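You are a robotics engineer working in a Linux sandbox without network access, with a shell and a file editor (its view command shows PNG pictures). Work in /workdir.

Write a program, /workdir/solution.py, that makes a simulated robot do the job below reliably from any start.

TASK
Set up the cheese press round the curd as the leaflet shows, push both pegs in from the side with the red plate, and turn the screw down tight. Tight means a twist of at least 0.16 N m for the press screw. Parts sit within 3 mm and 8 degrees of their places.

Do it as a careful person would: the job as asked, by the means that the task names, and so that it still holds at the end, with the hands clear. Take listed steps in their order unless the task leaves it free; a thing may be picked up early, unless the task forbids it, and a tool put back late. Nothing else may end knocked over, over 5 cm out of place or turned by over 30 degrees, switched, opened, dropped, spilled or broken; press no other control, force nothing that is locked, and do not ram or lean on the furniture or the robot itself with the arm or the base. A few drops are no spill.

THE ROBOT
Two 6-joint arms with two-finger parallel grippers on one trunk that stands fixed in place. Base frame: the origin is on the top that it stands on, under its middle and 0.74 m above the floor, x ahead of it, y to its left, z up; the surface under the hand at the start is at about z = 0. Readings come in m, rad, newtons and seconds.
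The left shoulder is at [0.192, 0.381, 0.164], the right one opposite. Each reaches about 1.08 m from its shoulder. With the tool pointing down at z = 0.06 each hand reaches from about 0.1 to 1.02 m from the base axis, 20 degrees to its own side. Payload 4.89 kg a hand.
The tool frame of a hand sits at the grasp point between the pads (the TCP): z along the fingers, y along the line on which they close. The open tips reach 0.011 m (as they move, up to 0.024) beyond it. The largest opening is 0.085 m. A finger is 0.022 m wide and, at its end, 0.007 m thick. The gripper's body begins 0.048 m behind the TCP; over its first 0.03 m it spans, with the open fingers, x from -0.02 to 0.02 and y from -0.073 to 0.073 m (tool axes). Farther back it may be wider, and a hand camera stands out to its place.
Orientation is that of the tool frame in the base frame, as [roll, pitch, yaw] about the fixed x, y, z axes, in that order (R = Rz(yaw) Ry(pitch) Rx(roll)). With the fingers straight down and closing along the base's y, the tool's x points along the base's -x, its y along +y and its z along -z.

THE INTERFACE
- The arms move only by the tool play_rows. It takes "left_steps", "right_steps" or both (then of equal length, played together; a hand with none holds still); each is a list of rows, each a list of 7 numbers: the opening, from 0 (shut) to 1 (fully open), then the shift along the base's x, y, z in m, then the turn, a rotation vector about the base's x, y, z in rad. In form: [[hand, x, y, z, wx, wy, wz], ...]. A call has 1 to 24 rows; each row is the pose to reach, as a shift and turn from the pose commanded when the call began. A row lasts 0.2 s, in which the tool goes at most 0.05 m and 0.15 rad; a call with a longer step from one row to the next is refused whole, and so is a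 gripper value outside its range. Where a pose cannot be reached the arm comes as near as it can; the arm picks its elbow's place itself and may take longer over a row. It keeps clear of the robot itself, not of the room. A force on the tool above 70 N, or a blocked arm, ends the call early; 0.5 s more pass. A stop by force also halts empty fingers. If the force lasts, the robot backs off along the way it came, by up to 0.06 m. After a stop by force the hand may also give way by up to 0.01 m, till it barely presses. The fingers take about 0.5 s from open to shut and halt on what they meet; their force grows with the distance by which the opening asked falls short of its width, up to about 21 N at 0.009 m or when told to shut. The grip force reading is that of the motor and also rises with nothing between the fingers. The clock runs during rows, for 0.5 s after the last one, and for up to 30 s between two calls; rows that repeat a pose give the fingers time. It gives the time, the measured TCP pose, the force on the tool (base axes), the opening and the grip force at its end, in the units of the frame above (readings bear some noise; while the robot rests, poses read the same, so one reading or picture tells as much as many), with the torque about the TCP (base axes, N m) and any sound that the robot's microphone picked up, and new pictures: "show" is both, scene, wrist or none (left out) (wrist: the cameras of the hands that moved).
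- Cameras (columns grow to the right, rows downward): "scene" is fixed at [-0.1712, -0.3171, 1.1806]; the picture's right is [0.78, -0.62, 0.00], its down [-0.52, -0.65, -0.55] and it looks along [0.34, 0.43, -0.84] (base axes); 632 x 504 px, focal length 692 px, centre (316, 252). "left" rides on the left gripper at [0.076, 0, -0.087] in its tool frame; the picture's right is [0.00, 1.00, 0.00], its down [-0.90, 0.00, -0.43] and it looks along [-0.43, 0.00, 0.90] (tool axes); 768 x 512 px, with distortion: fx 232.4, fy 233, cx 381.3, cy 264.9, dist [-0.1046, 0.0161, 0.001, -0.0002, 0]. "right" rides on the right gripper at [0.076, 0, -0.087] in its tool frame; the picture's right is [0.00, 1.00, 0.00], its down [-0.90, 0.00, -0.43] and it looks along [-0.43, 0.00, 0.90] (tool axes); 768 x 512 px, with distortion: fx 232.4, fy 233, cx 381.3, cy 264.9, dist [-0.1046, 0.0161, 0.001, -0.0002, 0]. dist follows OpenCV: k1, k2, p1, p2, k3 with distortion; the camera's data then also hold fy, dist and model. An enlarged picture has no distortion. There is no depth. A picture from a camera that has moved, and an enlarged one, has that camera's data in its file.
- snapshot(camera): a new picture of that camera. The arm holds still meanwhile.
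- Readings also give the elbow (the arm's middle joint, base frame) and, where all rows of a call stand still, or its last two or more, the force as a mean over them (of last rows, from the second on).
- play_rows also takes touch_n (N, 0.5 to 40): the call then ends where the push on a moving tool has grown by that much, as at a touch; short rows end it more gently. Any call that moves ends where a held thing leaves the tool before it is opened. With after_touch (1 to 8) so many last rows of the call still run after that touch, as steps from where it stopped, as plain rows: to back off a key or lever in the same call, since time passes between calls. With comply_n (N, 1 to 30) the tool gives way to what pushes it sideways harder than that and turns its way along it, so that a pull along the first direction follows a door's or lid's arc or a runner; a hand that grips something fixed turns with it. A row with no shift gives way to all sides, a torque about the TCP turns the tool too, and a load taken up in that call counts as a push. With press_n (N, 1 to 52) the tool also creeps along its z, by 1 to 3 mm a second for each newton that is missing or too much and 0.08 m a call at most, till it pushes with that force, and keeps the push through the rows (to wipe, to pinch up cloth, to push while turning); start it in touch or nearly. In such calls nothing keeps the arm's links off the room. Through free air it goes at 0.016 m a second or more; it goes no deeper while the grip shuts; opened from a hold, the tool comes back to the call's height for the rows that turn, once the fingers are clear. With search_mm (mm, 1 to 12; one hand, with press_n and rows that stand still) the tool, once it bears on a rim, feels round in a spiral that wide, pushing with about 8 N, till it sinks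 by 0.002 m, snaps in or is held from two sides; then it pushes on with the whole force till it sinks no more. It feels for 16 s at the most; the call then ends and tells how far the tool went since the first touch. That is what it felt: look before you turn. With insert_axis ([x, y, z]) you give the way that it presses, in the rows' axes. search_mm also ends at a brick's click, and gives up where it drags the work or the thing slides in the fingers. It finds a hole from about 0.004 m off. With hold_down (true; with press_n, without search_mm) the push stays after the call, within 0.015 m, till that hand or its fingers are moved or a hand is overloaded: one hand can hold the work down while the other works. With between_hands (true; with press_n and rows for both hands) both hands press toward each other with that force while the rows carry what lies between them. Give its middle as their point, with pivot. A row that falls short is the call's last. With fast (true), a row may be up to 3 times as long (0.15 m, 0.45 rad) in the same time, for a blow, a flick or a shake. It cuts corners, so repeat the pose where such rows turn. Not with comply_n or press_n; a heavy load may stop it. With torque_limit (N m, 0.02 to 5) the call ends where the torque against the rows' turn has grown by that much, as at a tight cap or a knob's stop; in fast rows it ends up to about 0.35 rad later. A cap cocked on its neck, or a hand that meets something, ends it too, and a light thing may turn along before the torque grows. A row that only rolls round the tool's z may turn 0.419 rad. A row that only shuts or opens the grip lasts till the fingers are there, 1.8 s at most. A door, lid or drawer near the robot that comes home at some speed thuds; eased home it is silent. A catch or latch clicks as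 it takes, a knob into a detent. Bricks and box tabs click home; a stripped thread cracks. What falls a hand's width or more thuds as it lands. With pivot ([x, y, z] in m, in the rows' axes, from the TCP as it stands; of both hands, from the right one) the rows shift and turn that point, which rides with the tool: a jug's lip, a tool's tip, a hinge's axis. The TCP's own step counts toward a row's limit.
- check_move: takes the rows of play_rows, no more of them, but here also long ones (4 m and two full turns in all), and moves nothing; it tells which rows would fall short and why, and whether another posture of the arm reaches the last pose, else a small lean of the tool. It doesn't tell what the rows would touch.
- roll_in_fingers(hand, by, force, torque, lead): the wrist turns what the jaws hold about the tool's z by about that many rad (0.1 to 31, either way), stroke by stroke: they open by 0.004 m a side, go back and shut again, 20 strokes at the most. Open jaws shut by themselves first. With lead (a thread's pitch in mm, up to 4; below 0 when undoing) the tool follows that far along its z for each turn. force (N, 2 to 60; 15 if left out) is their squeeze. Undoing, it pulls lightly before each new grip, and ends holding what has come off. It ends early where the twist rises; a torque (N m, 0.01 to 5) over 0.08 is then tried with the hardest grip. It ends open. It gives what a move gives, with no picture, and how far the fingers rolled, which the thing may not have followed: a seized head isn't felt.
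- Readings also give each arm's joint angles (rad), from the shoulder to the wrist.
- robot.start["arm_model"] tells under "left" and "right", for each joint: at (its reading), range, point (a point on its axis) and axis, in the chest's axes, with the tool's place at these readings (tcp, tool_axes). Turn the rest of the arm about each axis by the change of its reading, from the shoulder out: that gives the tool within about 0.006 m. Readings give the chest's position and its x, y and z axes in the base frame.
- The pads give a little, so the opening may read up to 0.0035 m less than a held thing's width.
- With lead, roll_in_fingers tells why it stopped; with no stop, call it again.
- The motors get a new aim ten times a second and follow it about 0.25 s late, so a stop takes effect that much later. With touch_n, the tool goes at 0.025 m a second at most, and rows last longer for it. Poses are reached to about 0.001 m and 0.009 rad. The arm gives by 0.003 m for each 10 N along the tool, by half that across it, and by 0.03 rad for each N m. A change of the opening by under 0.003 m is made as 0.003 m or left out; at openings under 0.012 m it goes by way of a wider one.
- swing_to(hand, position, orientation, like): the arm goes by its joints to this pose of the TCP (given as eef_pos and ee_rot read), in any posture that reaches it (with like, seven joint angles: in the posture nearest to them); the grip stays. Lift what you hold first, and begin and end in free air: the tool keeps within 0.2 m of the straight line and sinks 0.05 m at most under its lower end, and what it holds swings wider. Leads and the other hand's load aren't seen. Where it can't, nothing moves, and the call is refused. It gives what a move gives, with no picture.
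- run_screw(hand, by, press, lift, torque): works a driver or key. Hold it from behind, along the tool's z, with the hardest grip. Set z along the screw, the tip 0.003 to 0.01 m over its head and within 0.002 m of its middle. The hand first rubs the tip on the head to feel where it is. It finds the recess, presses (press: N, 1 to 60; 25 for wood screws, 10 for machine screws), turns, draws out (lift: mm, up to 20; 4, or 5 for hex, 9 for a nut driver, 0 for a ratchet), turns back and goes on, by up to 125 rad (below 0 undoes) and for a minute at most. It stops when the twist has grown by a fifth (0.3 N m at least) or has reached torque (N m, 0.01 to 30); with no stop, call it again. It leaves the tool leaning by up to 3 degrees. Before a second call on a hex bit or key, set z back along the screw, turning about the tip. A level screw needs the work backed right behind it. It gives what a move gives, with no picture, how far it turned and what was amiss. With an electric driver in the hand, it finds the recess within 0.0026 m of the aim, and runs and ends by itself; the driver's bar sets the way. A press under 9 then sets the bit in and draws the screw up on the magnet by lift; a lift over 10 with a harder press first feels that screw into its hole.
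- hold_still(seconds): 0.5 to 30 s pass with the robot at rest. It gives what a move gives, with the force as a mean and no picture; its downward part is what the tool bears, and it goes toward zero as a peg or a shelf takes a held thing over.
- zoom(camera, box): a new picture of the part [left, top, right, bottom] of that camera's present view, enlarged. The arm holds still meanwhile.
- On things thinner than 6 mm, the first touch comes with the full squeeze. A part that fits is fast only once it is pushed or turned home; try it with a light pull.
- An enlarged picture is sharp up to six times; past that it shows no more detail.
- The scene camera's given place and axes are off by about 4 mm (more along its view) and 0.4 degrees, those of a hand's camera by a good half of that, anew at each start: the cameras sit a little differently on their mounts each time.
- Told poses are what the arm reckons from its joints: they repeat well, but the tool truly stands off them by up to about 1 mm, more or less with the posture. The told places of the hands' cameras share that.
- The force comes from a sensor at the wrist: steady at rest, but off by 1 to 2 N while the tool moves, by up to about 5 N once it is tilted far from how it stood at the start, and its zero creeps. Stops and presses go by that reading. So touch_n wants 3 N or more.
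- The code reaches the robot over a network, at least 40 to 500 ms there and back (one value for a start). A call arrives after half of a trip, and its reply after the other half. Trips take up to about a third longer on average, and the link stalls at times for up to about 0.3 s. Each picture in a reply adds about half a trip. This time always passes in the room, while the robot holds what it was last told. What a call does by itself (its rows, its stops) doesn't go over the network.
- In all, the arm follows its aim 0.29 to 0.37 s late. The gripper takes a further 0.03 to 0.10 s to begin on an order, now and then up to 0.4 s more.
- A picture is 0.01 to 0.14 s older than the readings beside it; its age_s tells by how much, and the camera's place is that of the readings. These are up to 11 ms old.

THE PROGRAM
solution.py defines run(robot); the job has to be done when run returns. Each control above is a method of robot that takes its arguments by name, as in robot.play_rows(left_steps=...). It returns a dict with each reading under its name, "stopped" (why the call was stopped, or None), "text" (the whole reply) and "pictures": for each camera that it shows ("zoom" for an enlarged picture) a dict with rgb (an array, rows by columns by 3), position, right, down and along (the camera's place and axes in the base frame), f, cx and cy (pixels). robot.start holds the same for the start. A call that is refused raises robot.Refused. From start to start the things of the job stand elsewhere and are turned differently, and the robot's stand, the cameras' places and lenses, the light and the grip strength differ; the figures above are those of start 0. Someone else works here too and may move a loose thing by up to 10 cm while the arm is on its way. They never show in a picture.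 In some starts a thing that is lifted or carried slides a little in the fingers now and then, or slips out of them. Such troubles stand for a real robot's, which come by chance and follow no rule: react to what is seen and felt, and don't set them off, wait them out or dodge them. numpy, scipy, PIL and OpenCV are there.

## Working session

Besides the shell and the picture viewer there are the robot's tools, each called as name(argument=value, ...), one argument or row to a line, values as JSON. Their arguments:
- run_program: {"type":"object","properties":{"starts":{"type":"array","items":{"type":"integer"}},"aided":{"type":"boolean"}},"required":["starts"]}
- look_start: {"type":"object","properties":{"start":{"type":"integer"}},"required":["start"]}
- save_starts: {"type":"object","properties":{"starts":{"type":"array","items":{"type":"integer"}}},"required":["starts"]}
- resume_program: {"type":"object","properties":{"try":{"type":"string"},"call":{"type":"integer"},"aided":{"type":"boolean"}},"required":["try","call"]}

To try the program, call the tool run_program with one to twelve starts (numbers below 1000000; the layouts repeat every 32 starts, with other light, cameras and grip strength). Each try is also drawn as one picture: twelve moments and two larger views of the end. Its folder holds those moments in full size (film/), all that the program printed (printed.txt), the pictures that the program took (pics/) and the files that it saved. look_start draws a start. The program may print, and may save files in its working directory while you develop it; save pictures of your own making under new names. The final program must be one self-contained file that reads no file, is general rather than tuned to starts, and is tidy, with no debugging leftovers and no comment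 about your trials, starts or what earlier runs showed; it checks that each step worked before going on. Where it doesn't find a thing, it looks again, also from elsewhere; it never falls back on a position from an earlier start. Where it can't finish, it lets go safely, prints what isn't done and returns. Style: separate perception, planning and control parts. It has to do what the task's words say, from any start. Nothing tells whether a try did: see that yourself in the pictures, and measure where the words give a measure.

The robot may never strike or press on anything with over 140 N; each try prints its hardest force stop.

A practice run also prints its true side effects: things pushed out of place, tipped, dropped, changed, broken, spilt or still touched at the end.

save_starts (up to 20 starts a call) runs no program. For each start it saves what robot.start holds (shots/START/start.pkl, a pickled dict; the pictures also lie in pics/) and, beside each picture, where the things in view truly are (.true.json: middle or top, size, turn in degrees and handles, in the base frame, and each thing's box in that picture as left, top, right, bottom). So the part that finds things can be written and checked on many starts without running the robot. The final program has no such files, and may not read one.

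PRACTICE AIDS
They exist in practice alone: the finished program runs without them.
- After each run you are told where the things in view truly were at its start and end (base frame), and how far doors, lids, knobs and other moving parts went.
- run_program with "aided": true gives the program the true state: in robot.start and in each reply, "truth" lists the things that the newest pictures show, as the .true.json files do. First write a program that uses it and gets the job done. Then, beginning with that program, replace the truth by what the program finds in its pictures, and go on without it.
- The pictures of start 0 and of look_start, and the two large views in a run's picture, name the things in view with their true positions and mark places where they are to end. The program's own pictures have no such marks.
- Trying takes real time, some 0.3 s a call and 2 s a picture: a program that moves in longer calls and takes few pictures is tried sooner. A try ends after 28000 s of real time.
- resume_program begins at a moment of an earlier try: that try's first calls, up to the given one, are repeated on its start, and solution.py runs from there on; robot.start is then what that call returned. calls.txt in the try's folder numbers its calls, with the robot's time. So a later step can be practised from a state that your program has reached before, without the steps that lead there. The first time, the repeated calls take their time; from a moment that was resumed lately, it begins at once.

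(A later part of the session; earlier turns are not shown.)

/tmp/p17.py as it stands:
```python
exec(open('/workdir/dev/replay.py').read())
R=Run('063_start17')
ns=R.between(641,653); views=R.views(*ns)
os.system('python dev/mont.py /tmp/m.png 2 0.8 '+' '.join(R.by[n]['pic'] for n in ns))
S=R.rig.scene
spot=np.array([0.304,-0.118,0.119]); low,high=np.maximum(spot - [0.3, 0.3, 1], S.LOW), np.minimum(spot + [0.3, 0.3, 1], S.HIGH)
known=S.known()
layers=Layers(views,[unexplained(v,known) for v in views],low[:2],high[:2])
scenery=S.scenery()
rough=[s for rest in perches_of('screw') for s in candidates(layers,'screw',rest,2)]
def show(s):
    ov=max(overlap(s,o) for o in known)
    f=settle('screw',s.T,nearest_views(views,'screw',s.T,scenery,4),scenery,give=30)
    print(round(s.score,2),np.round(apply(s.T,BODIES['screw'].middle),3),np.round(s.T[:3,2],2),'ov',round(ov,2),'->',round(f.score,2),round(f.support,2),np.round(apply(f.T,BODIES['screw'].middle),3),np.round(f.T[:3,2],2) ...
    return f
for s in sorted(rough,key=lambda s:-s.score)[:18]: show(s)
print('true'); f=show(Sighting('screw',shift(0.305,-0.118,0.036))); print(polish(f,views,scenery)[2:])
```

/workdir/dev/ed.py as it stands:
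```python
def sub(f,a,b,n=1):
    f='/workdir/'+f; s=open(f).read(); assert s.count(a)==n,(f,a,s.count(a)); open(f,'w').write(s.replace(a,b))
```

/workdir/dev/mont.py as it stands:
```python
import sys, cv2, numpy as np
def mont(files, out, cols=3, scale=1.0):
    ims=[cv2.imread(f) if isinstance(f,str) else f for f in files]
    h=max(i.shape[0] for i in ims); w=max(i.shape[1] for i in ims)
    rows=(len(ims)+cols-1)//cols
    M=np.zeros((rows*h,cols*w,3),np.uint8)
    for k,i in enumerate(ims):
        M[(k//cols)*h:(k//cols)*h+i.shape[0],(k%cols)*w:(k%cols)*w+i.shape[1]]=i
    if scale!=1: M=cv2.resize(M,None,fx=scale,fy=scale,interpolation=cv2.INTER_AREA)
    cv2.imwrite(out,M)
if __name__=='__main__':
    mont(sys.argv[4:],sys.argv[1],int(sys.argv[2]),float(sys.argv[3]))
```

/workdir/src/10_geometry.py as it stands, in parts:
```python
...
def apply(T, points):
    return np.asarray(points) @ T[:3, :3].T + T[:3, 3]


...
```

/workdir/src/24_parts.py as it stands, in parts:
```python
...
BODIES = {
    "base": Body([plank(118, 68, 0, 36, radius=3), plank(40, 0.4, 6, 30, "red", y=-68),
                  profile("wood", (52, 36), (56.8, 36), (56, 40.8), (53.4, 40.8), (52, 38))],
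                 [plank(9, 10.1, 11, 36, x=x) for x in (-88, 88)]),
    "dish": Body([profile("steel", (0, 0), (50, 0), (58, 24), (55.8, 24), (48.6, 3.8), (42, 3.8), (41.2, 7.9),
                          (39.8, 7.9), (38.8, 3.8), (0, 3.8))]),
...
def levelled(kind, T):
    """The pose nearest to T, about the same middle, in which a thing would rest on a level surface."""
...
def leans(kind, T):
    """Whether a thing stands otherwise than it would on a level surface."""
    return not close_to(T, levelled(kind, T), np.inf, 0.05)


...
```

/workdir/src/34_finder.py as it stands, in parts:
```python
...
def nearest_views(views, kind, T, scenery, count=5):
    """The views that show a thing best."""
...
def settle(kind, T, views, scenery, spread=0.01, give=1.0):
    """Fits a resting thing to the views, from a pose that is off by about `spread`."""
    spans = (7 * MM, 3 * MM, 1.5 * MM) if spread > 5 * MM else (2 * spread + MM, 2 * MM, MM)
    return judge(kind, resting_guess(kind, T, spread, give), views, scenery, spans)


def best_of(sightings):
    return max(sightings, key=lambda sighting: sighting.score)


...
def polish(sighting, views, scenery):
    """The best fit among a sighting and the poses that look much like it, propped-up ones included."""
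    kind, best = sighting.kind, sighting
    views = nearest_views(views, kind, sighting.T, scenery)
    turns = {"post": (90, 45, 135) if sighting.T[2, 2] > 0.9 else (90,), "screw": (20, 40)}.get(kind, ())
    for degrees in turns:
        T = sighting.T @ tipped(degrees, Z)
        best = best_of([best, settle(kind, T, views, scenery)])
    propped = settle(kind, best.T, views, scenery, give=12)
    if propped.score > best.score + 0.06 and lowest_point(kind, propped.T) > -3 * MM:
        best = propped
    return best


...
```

```bash
cd /workdir && cat src/70_looking.py src/90_main.py
```

```text
# ======================================================================================
# Control: moving the cameras to look
# ======================================================================================

# Postures from which an arm's camera covers its half of the table: pan, the wrist's reach, and the hand's pitch.
SURVEY = ((0.85, 0.27, 0.0), (0.5, 0.38, 0.1), (0.15, 0.44, 0.15), (0.15, 0.2, 0.0), (-0.45, 0.4, 0.15),
          (-0.75, 0.17, 0.0), (-1.35, 0.24, 0.0))
SECOND_SURVEY = ((0.7, 0.4, 0.3), (0.55, 0.15, -0.3), (0.3, 0.3, -0.4), (-0.15, 0.42, -0.1), (-0.3, 0.25, -0.4),
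                 (-0.9, 0.35, -0.2), (-1.25, 0.17, -0.4))


def facing(direction, yaw):
    """The tool's orientation in which its camera sees along a direction, clear of the fingers."""
    return frame((0, 0, 0), direction, [np.cos(yaw), np.sin(yaw), 0]) @ turn(X, -0.33) @ inverse(CAMERA_MOUNT)


def travel_to_any(arm, tools):
    """Goes to the first of the poses that the arm can take with room to spare; tells whether there was one."""
    tools = np.array(tools)
    q = arm.kinematics.solve(tools)
    out_from_column = np.linalg.norm((arm.kinematics.chain(q)["knuckle"] - arm.kinematics.base)[:, :2], axis=1)
    easy = (arm.mover(arm.gap, arm.load).room(q) > 0.012) & (np.abs(q[:, 0]) < 1.7) & (out_from_column > 0.22)
    return any(arm.travel(T) for T in tools[easy][:3])


def go_to_viewpoint(arm, target, far, tilt, azimuth, yaw=0.0):
    """Goes to see a target from about this side; the angles count from the direction in which the arm reaches."""
    heading = np.arctan2(*(target - arm.kinematics.base)[1::-1])
    ahead, wanted = apply(turn(Z, heading), X), apply(turn(Z, heading + azimuth) @ turn(Y, tilt), Z)
    sides = [unit(wanted + lean * ahead) for lean in (0, -0.4, 0.4, -0.8)]
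    return travel_to_any(arm, [shift(target + (far + more) * side) @ facing(-side, heading - np.pi / 2 + yaw + twist)
                               for side, more, twist in itertools.product(sides, (0, 0.07), (0, -0.6, 0.6, -1.3, 1.3))])


def look_at_shoulder(arm, pan):
    """Views of the table round the arm's column, where its shoulder will swing, taken with the first joint at `pan`."""
    kinematics, views = arm.kinematics, []
    for far in (0.42, 0.22):
        chain = {name: v[0] for name, v in kinematics.chain(kinematics.from_polar(np.array([[pan, far, 0.45, 0, 0, 0]]))).items()}
        sight = kinematics.base * [1, 1, 0] + 0.2 * chain["side"] + 0.08 * chain["link"] - chain["knuckle"]
        turns = [facing(sight, np.arctan2(chain["link"][1], chain["link"][0]) + yaw) for yaw in (-1.57, -0.8, -2.4)]
        if travel_to_any(arm, [pose(R[:3, :3], chain["knuckle"] + kinematics.hand * R[:3, 2]) for R in turns]):
            views.append(arm.look())
    return views


def survey_with(arm, postures):
    kinematics, views = arm.kinematics, []
    for pan, far, pitch in postures:
        if any(arm.travel(kinematics.forward(kinematics.from_polar(np.array([[pan, far + more, 0.42, 0, 0, pan]]))[0])
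                          @ turn(Y, pitch - 1.5 * more)) for more in (0, 0.08, 0.16)):
            views.append(arm.look())
    return views


def survey(rig, postures):
    """Views of the whole table."""
    views = []
    for arm in sorted(rig.arms, key=lambda arm: -arm.joints[0]):
        arm.other.park()
        views += survey_with(arm, postures[::1 if arm.joints[0] > -0.3 else -1])
    return views


def first_survey(rig):
    """Views of the whole table, taken so that no shoulder swings before standing posts have been looked for."""
    scene, views = rig.scene, [arm.look() for arm in rig.arms]
    pans = {arm: arm.joints[0] for arm in rig.arms}
    early = views + [view for arm in rig.arms for view in look_at_shoulder(arm, pans[arm])]
    scene.find(scene.of_kind("post"), early, 0.45)
    for arm in sorted(rig.arms, key=lambda arm: -pans[arm]):
        arm.other.park()
        for pan in np.arange(pans[arm] + 0.7, 0.6, 0.7):
            early += look_at_shoulder(arm, pan)
            scene.find(scene.of_kind("post"), early, 0.45)
        views += survey_with(arm, SURVEY)
    return views


def look_round(rig, spot, radius=0.2):
    """Views of a spot and what lies round it, from several sides."""
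    spot, views = np.array([*spot[:2], min(spot[2], 0.1)]), []
    points = spot + radius * np.array([X, -X, Y, -Y])
    for arm in sorted(rig.arms, key=lambda arm: abs(np.linalg.norm(spot - arm.kinematics.base) - 0.45) - arm.camera.calibrated):
        if len(views) < 3:
            arm.other.park()
            for tilt, azimuth in ((0.5, 1.6), (0.0, 0.0), (0.5, -1.6), (0.45, np.pi)):
                if go_to_viewpoint(arm, spot, 0.38, tilt, azimuth):
                    views.append(arm.look(points))
    return views


def find_in_press(scene, views):
    """Looks for the part that was to go in next at its place, if it is missing."""
    kind = next_kind(scene)
    for place in open_places(scene, kind) if kind else ():
        for part in [part for part in scene.missing() if part.kind == kind][:1]:
            scene.find_at(part, landings(scene, kind, place), views)


def look_again(rig, spot):
    """Brings the scene up to date round a spot, and over the whole table if a part is then missing."""
    scene = rig.scene
    views = look_round(rig, spot)
    find_in_press(scene, views)
    scene.review(views, np.maximum(spot - [0.3, 0.3, 1], scene.LOW), np.minimum(spot + [0.3, 0.3, 1], scene.HIGH))
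    if scene.missing():
        search_table(rig, views)


def search_table(rig, views):
    """Looks over the whole table, twice if need be, for what is missing; `views` are still valid ones."""
    for postures in (SURVEY, SECOND_SURVEY):
        views = views + survey(rig, postures)
        rig.scene.review(views)
        find_in_press(rig.scene, views)
        if not rig.scene.missing():
            break
    rig.scene.map_rest(views)


def calibrate(arm):
    """Finds how the arm's camera truly sits, from views of its finger pads and of the base; gives those of the base."""
    scene = arm.rig.scene
    if not arm.can_face(scene.base.middle):
        return []
    arm.other.park()
    arm.grip(FULL_GAP)
    for _ in range(2):
        views = []
        for far, tilt, azimuth, yaw in ((0.27, 0.05, 0, 1.5), (0.3, 0.55, -1.6, 0), (0.3, 0.55, 1.6, 0), (0.27, 0.05, 0, -1.5)):
            if go_to_viewpoint(arm, scene.base.middle, far, tilt, azimuth, yaw):
                views.append(arm.look(scene.base.corners, 0.012))
        pads = arm.look(corners_of(OPEN_PADS, arm.tool), 0.003)
        pads.screens = []
        if len(views) < 2 or scene.calibrate(arm.camera, arm.name, views + [pads]):
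            return views
        look_again(arm.rig, scene.base.middle)
    return []


def find_red_plate(rig):
    """Looks at the base's long sides till it is plain which of them bears the red plate."""
    scene, views = rig.scene, []
    for tilt, arm in itertools.product((0.8, 0.45), sorted(rig.arms, key=lambda arm: -arm.joints[0])):
        arm.other.park()
        reach = scene.base.middle - arm.kinematics.base
        for side in (-1, 1):
            outward = side * scene.base.T[:3, 1]
            azimuth = np.arctan2(np.cross(reach, outward)[2], reach @ outward)
            if go_to_viewpoint(arm, scene.base.middle, 0.3, tilt, azimuth):
                views.append(arm.look(scene.base.corners, 0.012))
        if views and scene.refit(scene.base, views, 0.003) < SURE:
            raise Trouble("the base is not where it was seen", scene.base.middle)
        if scene.face_base(views):
            return
    raise Trouble("the red plate was not seen on the base", scene.base.middle)


def explore(rig):
    """Finds the kit and all else on the table, and calibrates the cameras."""
    scene, views = rig.scene, first_survey(rig)
    scene.take_stock(views)
    if scene.missing():
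        views += survey(rig, SECOND_SURVEY)
        scene.take_stock(views)
    if scene.base.T is None:
        raise Unfinished("the base was not found")
    scene.face_base(views)
    if not scene.face_base([view for arm in sorted(rig.arms, key=lambda arm: -arm.joints[0]) for view in calibrate(arm)]):
        find_red_plate(rig)
    for thing in scene.known([scene.base]):
        scene.refit(thing, nearest_views(views, thing.kind, thing.T, scene.scenery([thing])), 0.004)
# ======================================================================================
# The job
# ======================================================================================

# Errors that perception or planning may run into in a state of the table that they were not made for.
UNFORESEEN = (ArithmeticError, AttributeError, LookupError, StopIteration, TypeError, ValueError, cv2.error)


class Job:
    """Works through the leaflet, always doing what the state of the press calls for next."""

    # The setbacks put up with for each part; a pose that the robot would not take counts for a third.
    PATIENCE = 10

    def __init__(self, rig):
        self.rig, self.scene = rig, rig.scene
        self.transfer, self.failed, self.shoves, self.doubtful = None, [], [], []
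        self.setbacks, self.slips, self.pushes, self.calibrations = Counter(), Counter(), Counter(), Counter()
        self.explored = self.tight = False

    def remaining(self):
        """What is still to be done, in words."""
        todo = [f"the {part.kind} is not fitted" for part in self.scene.parts[1:] if not part.fitted]
        todo += ["a peg is not pushed home" for _ in self.loose_pegs(2.2 * MM)]
        return todo if self.tight else todo + ["the screw is not tight"]

    def loose_pegs(self, gap):
        return [peg for peg in self.scene.of_kind("peg")
                if peg.fitted and all(supports_of(self.scene, "peg", peg.side)) and peg_gap(self.scene, peg) > gap]

    def carry_out(self):
        while self.remaining() or self.doubtful:
            try:
                self.recover()
                self.step()
            except Trouble as trouble:
                self.note(trouble)
            except UNFORESEEN as error:
                where = self.scene.base.middle if self.explored else None
                self.note(Trouble(f"a step could not be worked out: {error!r}", where))

    def count_setback(self, reason, weight=1.0):
        kind = next_kind(self.scene)
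        self.setbacks[kind] += weight
        if self.setbacks[kind] > self.PATIENCE * max(KIT.count(kind), 1):
            raise Unfinished(reason)

    def note(self, trouble):
        """Books a trouble. A slip comes by chance, so it tells against a transfer only when it keeps happening."""
        print(f"trouble: {trouble}")
        self.count_setback(str(trouble), 1 / 3 if isinstance(trouble, OutOfReach) else 1)
        if self.transfer:
            self.slips[self.transfer.thing] += isinstance(trouble, Slipped)
            if self.slips[self.transfer.thing] > 2 or not isinstance(trouble, Slipped):
                self.failed.append(self.transfer)
        if trouble.where is not None and self.explored:
            self.doubtful.append(trouble.where)

    def recover(self):
        """After a trouble: frees the hands, then looks again where there is doubt."""
        transfer, self.transfer = self.transfer, None
        worth_a_retry = transfer and transfer.place.side is not None and sum(t is transfer for t in self.failed) < 2
        for arm in self.rig.arms:
            if transfer or self.doubtful:
                arm.withdraw()
            if arm.load and worth_a_retry and not self.doubtful:
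                self.transfer = transfer
                measure_load(arm, [arm.look_at_load()])
                deliver(arm, place_of(self.scene, transfer.thing.kind, transfer.place.side))
                self.transfer = None
            elif arm.load:
                self.doubtful.append(set_aside(arm))
        while self.doubtful:
            look_again(self.rig, self.doubtful.pop())

    def step(self):
        """Does the next thing: a peg that stands out comes before further parts, and tightening comes last."""
        scene, kind = self.scene, next_kind(self.scene)
        scene.brush = 0.0
        pegs = [peg for peg in self.loose_pegs(1.6 * MM if self.tight else 1.2 * MM) if self.pushes[peg] < 5]
        if any(seat(scene, part) for part in scene.loose() if part.kind == kind):
            return
        if not self.explored:
            explore(self.rig)
            self.explored = True
        elif pegs:
            self.pushes[pegs[0]] += 1
            self.tight &= peg_gap(scene, pegs[0]) < 0.008
            push_home(self.rig, pegs[0])
        elif kind:
            self.fetch(kind)
        elif not self.tight:
            tighten(self.rig)
            self.tight = True
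            self.doubtful.append(scene.fitted("beam").middle)
        elif self.remaining():
            raise Unfinished("a peg would not go in further")

    def fetch(self, kind):
        """Makes one transfer towards fitting a part of this kind."""
        for arm in self.rig.arms:
            if not arm.camera.calibrated and self.calibrations[arm] < 2 and arm.can_face(self.scene.base.middle):
                self.calibrations[arm] += 1
                calibrate(arm)
        if not any(part.kind == kind for part in self.scene.loose()):
            search_table(self.rig, [])
        parts = [part for part in self.scene.loose() if part.kind == kind]
        if not parts:
            raise Unfinished(f"the {kind} was not found")
        self.transfer = transfer = self.plan(kind) or self.plan(kind, 5 * MM) or self.uncorner(parts)
        if transfer.place.side is None:
            self.count_setback(f"moving things about did not help with the {kind}")
        transfer.arm.other.park(transfer.parking)
        take(transfer.arm, transfer.thing, transfer.grasp, transfer.tool)
        deliver(transfer.arm, transfer.place)
        if kind == "peg" and transfer.thing.fitted:
            check_peg(transfer.arm, transfer.thing)
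        if kind == "screw" and transfer.thing.fitted:
            self.doubtful.append(self.scene.fitted("beam").middle)
        self.transfer = None

    def plan(self, kind, trim=0.0, brush=0.0):
        self.scene.trim, self.scene.brush = trim, brush
        return plan_step(self.rig, kind, self.failed)

    def uncorner(self, parts):
        """For parts that can't be taken where they lie: shoves one, or gives a transfer that makes room or just gets by."""
        for part in parts:
            shove = plan_shove(self.rig, part, self.shoves)
            if shove:
                self.shoves.append(shove)
                shove_clear(shove)
                raise Trouble(f"the {part.kind} had to be pushed out of a corner", (shove.start + part.middle) / 2)
        transfers = (plan_elbow_room(self.rig, part, self.failed) for part in parts)
        transfer = next(filter(None, transfers), None) or self.plan(parts[0].kind, 5 * MM, 2 * MM)
        if not transfer:
            where, parts[0].T = parts[0].middle, None
            raise Trouble(f"no way was found to take the {parts[0].kind} where it lay", where)
        return transfer

    def leave(self):
        """Puts down whatever is still held and takes both hands clear."""
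        for arm in self.rig.arms:
            with suppress(Trouble, *UNFORESEEN):
                arm.withdraw()
                if arm.load:
                    set_aside(arm)
        for arm in self.rig.arms:
            with suppress(Trouble, *UNFORESEEN):
                arm.park()


def run(robot):
    job = Job(Rig(robot))
    try:
        job.carry_out()
    except (Trouble, Unfinished) as reason:
        print(f"giving up: {reason}")
    job.leave()
    print("not done: " + "; ".join(job.remaining()) if job.remaining() else "the press is set up, pegged and tight")
```

```bash
cd /workdir && grep -n "def levelled" -A14 src/*.py && grep -n "def leans" -A8 src/*.py && cat >> /tmp/p17.py <<'E'
print('iterate')
for k in (1,8):
    s=sorted(rough,key=lambda s:-s.score)[k]
    f=settle('screw',s.T,nearest_views(views,'screw',s.T,scenery,4),scenery,give=30)
    for i in range(4):
        f=settle('screw',f.T,nearest_views(views,'screw',f.T,scenery,4),scenery,give=30)
        print(k,i,round(f.score,2),round(f.support,2),np.round(apply(f.T,BODIES['screw'].middle),3),np.round(f.T[:3,2],2))
    f=settle('screw',s.T,nearest_views(views,'screw',s.T,scenery,4),scenery,give=30)
    g=settle('screw',levelled('screw',f.T),nearest_views(views,'screw',f.T,scenery,4),scenery,give=12)
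    print('lev',round(g.score,2),round(g.support,2),np.round(apply(g.T,BODIES['screw'].middle),3),np.round(g.T[:3,2],2))
    g=polish(f,views,scenery)
    print('pol',round(g.score,2),round(g.support,2),np.round(apply(g.T,BODIES['screw'].middle),3),np.round(g.T[:3,2],2))
E
python /tmp/p17.py 2>&1 | tail -14
```

```text
src/24_parts.py:107:def levelled(kind, T):
src/24_parts.py-108-    """The pose nearest to T, about the same middle, in which a thing would rest on a level surface."""
src/24_parts.py-109-    up = T[2, :3]
src/24_parts.py-110-    if kind in FOLDS:
src/24_parts.py-111-        ups = np.vstack([np.eye(3), -np.eye(3)])
src/24_parts.py-112-    else:
src/24_parts.py-113-        heights = {sign * rest[2, 2] for rest in rests_of(kind) for sign in ((1, -1) if kind in REVERSIBLE else (1,))}
src/24_parts.py-114-        ups = np.array([np.append(np.sqrt(1 - min(z * z, 1)) * unit(up[:2] + 1e-9), z) for z in heights])
src/24_parts.py-115-    return T @ turn_about(BODIES[kind].middle, swing(ups[np.argmax(ups @ up)], up))
src/24_parts.py-116-
src/24_parts.py-117-
src/24_parts.py-118-def leans(kind, T):
src/24_parts.py-119-    """Whether a thing stands otherwise than it would on a level surface."""
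src/24_parts.py-120-    return not close_to(T, levelled(kind, T), np.inf, 0.05)
src/24_parts.py-121-
src/24_parts.py:118:def leans(kind, T):
src/24_parts.py-119-    """Whether a thing stands otherwise than it would on a level surface."""
src/24_parts.py-120-    return not close_to(T, levelled(kind, T), np.inf, 0.05)
src/24_parts.py-121-
src/24_parts.py-122-
src/24_parts.py-123-def symmetries(kind):
src/24_parts.py-124-    """The turns that leave a thing the same."""
src/24_parts.py-125-    count = FOLDS.get(kind, 24)
src/24_parts.py-126-    turns = [turn(Z, 2 * np.pi * k / count) for k in range(count)]
(np.float64(0.6500420957238214), 0.9422901951033179)
iterate
1 0 0.56 0.85 [ 0.305 -0.114  0.079] [-0.01 -0.14  0.99]
1 1 0.56 0.86 [ 0.305 -0.114  0.079] [-0.01 -0.13  0.99]
1 2 0.57 0.86 [ 0.305 -0.114  0.079] [-0.01 -0.13  0.99]
1 3 0.56 0.86 [ 0.305 -0.114  0.079] [-0.01 -0.13  0.99]
lev 0.65 0.94 [ 0.305 -0.119  0.079] [ 0. -0.  1.]
pol 0.52 0.82 [ 0.304 -0.112  0.079] [ 0.04 -0.19  0.98]
8 0 0.57 0.86 [ 0.305 -0.114  0.079] [-0.01 -0.13  0.99]
8 1 0.57 0.86 [ 0.305 -0.114  0.079] [-0.01 -0.13  0.99]
8 2 0.57 0.86 [ 0.306 -0.114  0.079] [-0.01 -0.13  0.99]
8 3 0.57 0.86 [ 0.305 -0.114  0.079] [-0.01 -0.13  0.99]
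lev 0.65 0.94 [ 0.305 -0.119  0.079] [ 0. -0.  1.]
pol 0.56 0.85 [ 0.305 -0.114  0.079] [-0.01 -0.13  0.99]
```

```bash
cd /workdir && python - <<'E'
exec(open('/workdir/dev/ed.py').read())
sub('src/34_finder.py','''        best = best_of([best, settle(kind, T, views, scenery)])
    propped =''','''        best = best_of([best, settle(kind, T, views, scenery)])
    if leans(kind, best.T):
        best = best_of([best, settle(kind, levelled(kind, best.T), views, scenery, give=12)])
    propped =''')
E
python dev/build.py && python /tmp/p17.py 2>&1 | grep -E "^(pol|lev)"; cat dev/why2.py; cat src/57_shoves.py
```

```text
3266 lines
lev 0.65 0.94 [ 0.305 -0.119  0.079] [ 0. -0.  1.]
pol 0.65 0.94 [ 0.305 -0.119  0.079] [ 0. -0.  1.]
lev 0.65 0.94 [ 0.305 -0.119  0.079] [ 0. -0.  1.]
pol 0.65 0.94 [ 0.305 -0.119  0.079] [ 0. -0.  1.]
# why no grasp in a checkpoint: python dev/why2.py RUN CK KIND
exec(open('/workdir/dev/replay.py').read())
exec(open('/workdir/dev/why.py').read().split("if __name__")[0].split('\n',1)[1])
def why(rig,th):
    res=[]
    with rig.arms_parked(Arm.PARKING):
      for arm in rig.arms:
        for g in grasps_for(th.kind):
            tools=grasp_frame(th)@symmetries(th.kind)@g.T; tools=tools[(tools[:,2,2]<-0.35)&(np.abs(tools[:,2,1])<0.4)]
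            for tl in tools:
                m=arm.mover(g.gap,None,[th]); w=min([blame(m,tl@shift(0,0,-b)) for b in (0,0.03,0.075)]+[blame(arm.mover(g.width,None,[th]),tl)]+[blame(arm.mover(g.width,Load(th,inverse(g.T))),shift(h*Z)@tl) for h in (0.03,0.06)])
                res.append((float(round(w[0]*1000,1)),w[1],arm.name,float(round(g.cost,2)),round(g.width*1000),round(g.gap*1000),round(np.degrees(np.arccos(-tl[2,2])))))
    print(*sorted(res,reverse=True)[:8],sep='\n')
if __name__=='__main__':
    R=Run(sys.argv[1]); rig=R.ck(int(sys.argv[2])); S=rig.scene; th=[p for p in S.loose() if p.kind==sys.argv[3]][0]
    print([a.camera.calibrated for a in rig.arms]); why(rig,th); cv2.imwrite('/workdir/viz/a.png',draw_top(S,th.middle,0.2,520))
# ======================================================================================
# Planning: getting a part out of a corner where it can't be gripped
# ======================================================================================

# How far the finger tips stay over the floor, and how far short of the part they come down.
SKIM, RUN_UP = 2 * MM, 8.5 * MM

# How much it tells against a shove of a long thing that it goes sideways; round ones roll off the fingers.
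VEERING = {"peg": 1.0, "screw": 0.3, "post": 0.15, "beam": 0.15}

Shove = namedtuple("Shove", "arm tool parking thing start way")


def gap_between(thing, other):
    return other.body.depth(apply(inverse(other.T) @ thing.T, skin_of(thing.kind)[0][::5])).min()


def lengthwise(scene, thing):
    """The level direction in which a thing slides most surely: along a wall that it lies at, or else along itself."""
    length = unit(thing.T[:3, 0 if thing.kind == "beam" else 2] * [1, 1, 0] + 1e-6 * X)
    walls = [unit(axis * [1, 1, 0]) for other in scene.known([thing]) if other.kind in FOLDS and gap_between(thing, other) < 0.012
             for axis in other.T[:3, :3].T if abs(axis @ length) > 0.9]
    return max(walls, key=lambda wall: abs(wall @ length), default=length)


def shoves_for(scene, thing):
    """Level shifts that would bring a thing out into the open, the best first; at most two in each direction."""
    points = apply(thing.T, skin_of(thing.kind)[0][::5])
    under = np.append(thing.middle[:2], lowest_point(thing.kind, thing.T) - 4 * MM)

    def room(shifts):
        moved = points + np.array(shifts)[:, None]
        edges = np.minimum(moved[..., 0] + 0.03, scene.left_edge - 0.02 - moved[..., 1])
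        return np.min([scene.distance(moved, 0.06, [thing]), edges] + [capsule.depth(moved) for capsule in scene.stand], 0)

    def merit(way):
        return np.minimum(room([way + high * Z for high in (0, 0.06, 0.12)]), 0.06).mean() - 0.03 * np.linalg.norm(way)

    def open_to(way):
        shifts = np.linspace(0 * X, way, 16)
        borne = under[2] < 0.01 or scene.distance(under + shifts[1:], 0.01, [thing]).max() < 4 * MM
        return borne and room(shifts).min() > least and merit(way) > at_present

    along, ways = lengthwise(scene, thing), []
    least, at_present = min(room([0 * X]).min(), 0) - 2 * MM, merit(0 * X)
    for heading in np.radians(np.arange(0, 360, 7.5)):
        lengths = (far * apply(turn(Z, heading), along) for far in (0.015, 0.03, 0.05, 0.075, 0.11, 0.16, 0.22))
        found = sorted(filter(open_to, lengths), key=merit)
        ways += found[-1:] + [way for way in found if np.linalg.norm(way) < 0.7 * np.linalg.norm(found[-1])][-1:]
    return sorted(ways, key=lambda way: VEERING.get(thing.kind, 0) * np.linalg.norm(np.cross(way, along)) - merit(way))


def free_run(tools, ahead, points):
    """For each pose and point: how far the shut finger tips go till they squarely meet it, if they ever do."""
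    half = np.array([0.011, 0.0073, 0.019])
    local = (points - tools[:, None, :3, 3]) @ tools[:, :3, :3] - (finger_reach(0) - half[2]) * Z
    heading = (ahead @ tools[:, :3, :3])[:, None] + 1e-9
    abreast, span = local / heading, (half - 1.5 * MM) / np.abs(heading)
    enter, leave = (abreast - span).max(2), (abreast + span).min(2)
    return np.where(enter < leave, enter, np.inf)


def hand_fits(scene, tools, ignore=()):
    """Which of the poses leave room for the shut hand, wherever the arm may be; the finger tips are tried first."""
    fits, spheres = np.ones(len(tools), bool), hand_spheres(0)
    for group in (spheres[:16], spheres[-6:], spheres[16:-6]):
        centres = group[:, :3] @ tools[fits, :3, :3].transpose(0, 2, 1) + tools[fits, None, :3, 3]
        needed = group[:, 3] + group[:, 4]
        fits[fits] = (np.minimum(scene.distance(centres, needed, ignore), centres[..., 2]) >= needed).all(1)
    return fits


def shoving_poses(scene, thing, way, centred):
    """Poses from which the shut finger tips could push a thing along a way, with a cost for meeting it off its rear end.

    `centred` chooses those that meet the very middle of that end, or the others."""
    ahead, aside = unit(way), unit(np.cross(Z, way))
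    points = apply(thing.T, skin_of(thing.kind)[0])
    rear, floor = points[points @ ahead < (points @ ahead).min() + 4 * MM].mean(0), points[:, 2].min() + SKIM
    rear[2] = np.clip(rear[2], floor + 2.5 * MM, floor + 0.015)
    tips, tools = list(itertools.product((-0.011, 0.011), (-0.0073, 0.0073), [finger_reach(0)])), []
    for yaw, lean, sway in itertools.product((0, 90, 180, 270), (0, -20, -40, 15), (0, -8, 8, -18, 18, -28, 28, -40, 40)):
        R = tipped(sway, ahead) @ tipped(lean, aside) @ frame((0, 0, 0), -Z, ahead) @ tipped(yaw, Z)
        corners = apply(R, tips)
        origin = np.append(rear[:2] - corners[:, :2].mean(0), floor - corners[:, 2].min())
        tools += [shift(origin + offset * MM * aside) @ R for offset in range(-12, 13, 2)]
    tools = np.array(tools)
    met = np.isfinite(free_run(tools, ahead, rear + np.array([0, -2, 2, -4, 4, -6, 6])[:, None] * MM * aside))
    tools, costs = tools[met[:, 0] == centred], 0.8 * np.sum(~met[met[:, 0] == centred], 1)
    run = free_run(tools, ahead, points).min(1)
    live = np.isfinite(run)
    tools[live, :3, 3] += (run[live, None] - RUN_UP) * ahead
    for part in (0, 1, 0.5):
        live[live] = hand_fits(scene, shift(part * way) @ tools[live], [thing] if part else [])
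    best = np.flatnonzero(live)[np.argsort(costs[live], kind="stable")[:250]]
    return tools[best], costs[best]


def best_shove(arm, thing, way, tools, costs):
    """The cost of the best of the poses from which to push a thing along a way, and that pose."""
    beside, backing = arm.mover(0, None, [thing]), np.linspace(0, STANDOFF, 6)
    cost, best = best_tool(arm, tools, [(arm.mover(0, None), slide(tools, -tools[:, :3, 2], backing), 0),
                                        (beside, slide(tools, way, np.linspace(1, 0, 12)), 0),
                                        (beside, slide(shift(way) @ tools, -tools[:, :3, 2], backing), 0)], costs=costs)
    return cost, tools[best]


def plan_shove(rig, thing, tried):
    """A shove of a cornered thing, or None. It differs from those `tried` in vain, and if it can be, frees the thing at once."""
    fallback, ways = None, shoves_for(rig.scene, thing) if np.ptp(thing.corners[:, 2]) < 0.1 else []
    for centred, way in itertools.product((True, False), ways):
        if any(np.linalg.norm(shove.start - thing.middle) < 5 * MM and angle_between(shove.way, way) < 0.3 for shove in tried):
            continue
        tools, costs = shoving_poses(rig.scene, thing, way, centred)
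        chosen = len(tools) and best_hand(rig, lambda arm: best_shove(arm, thing, way, tools, costs))
        if chosen:
            with imagined(thing, shift(way - RUN_UP * unit(way)) @ thing.T), rig.arms_parked(Arm.PARKING):
                frees = can_pick(rig.ready_arms, thing)
            shove = Shove(*chosen, thing, thing.middle, way)
            if frees:
                return shove
            fallback = fallback or shove
    return fallback


def plan_elbow_room(rig, thing, failed):
    """A transfer that takes the nearest loose neighbour away from a cornered thing, or None."""
    def gap_to(part):
        return gap_between(part, thing)

    def taken_away(part):
        return plan_staging(rig.ready_arms, rig.scene, part, lambda: 0.0 if gap_to(part) > 0.11 else np.inf, failed)

    neighbours = [part for part in rig.scene.loose() if part is not thing and gap_to(part) < 0.09]
    with rig.arms_parked(Arm.PARKING):
        return next(filter(None, map(taken_away, sorted(neighbours, key=gap_to))), None)
```

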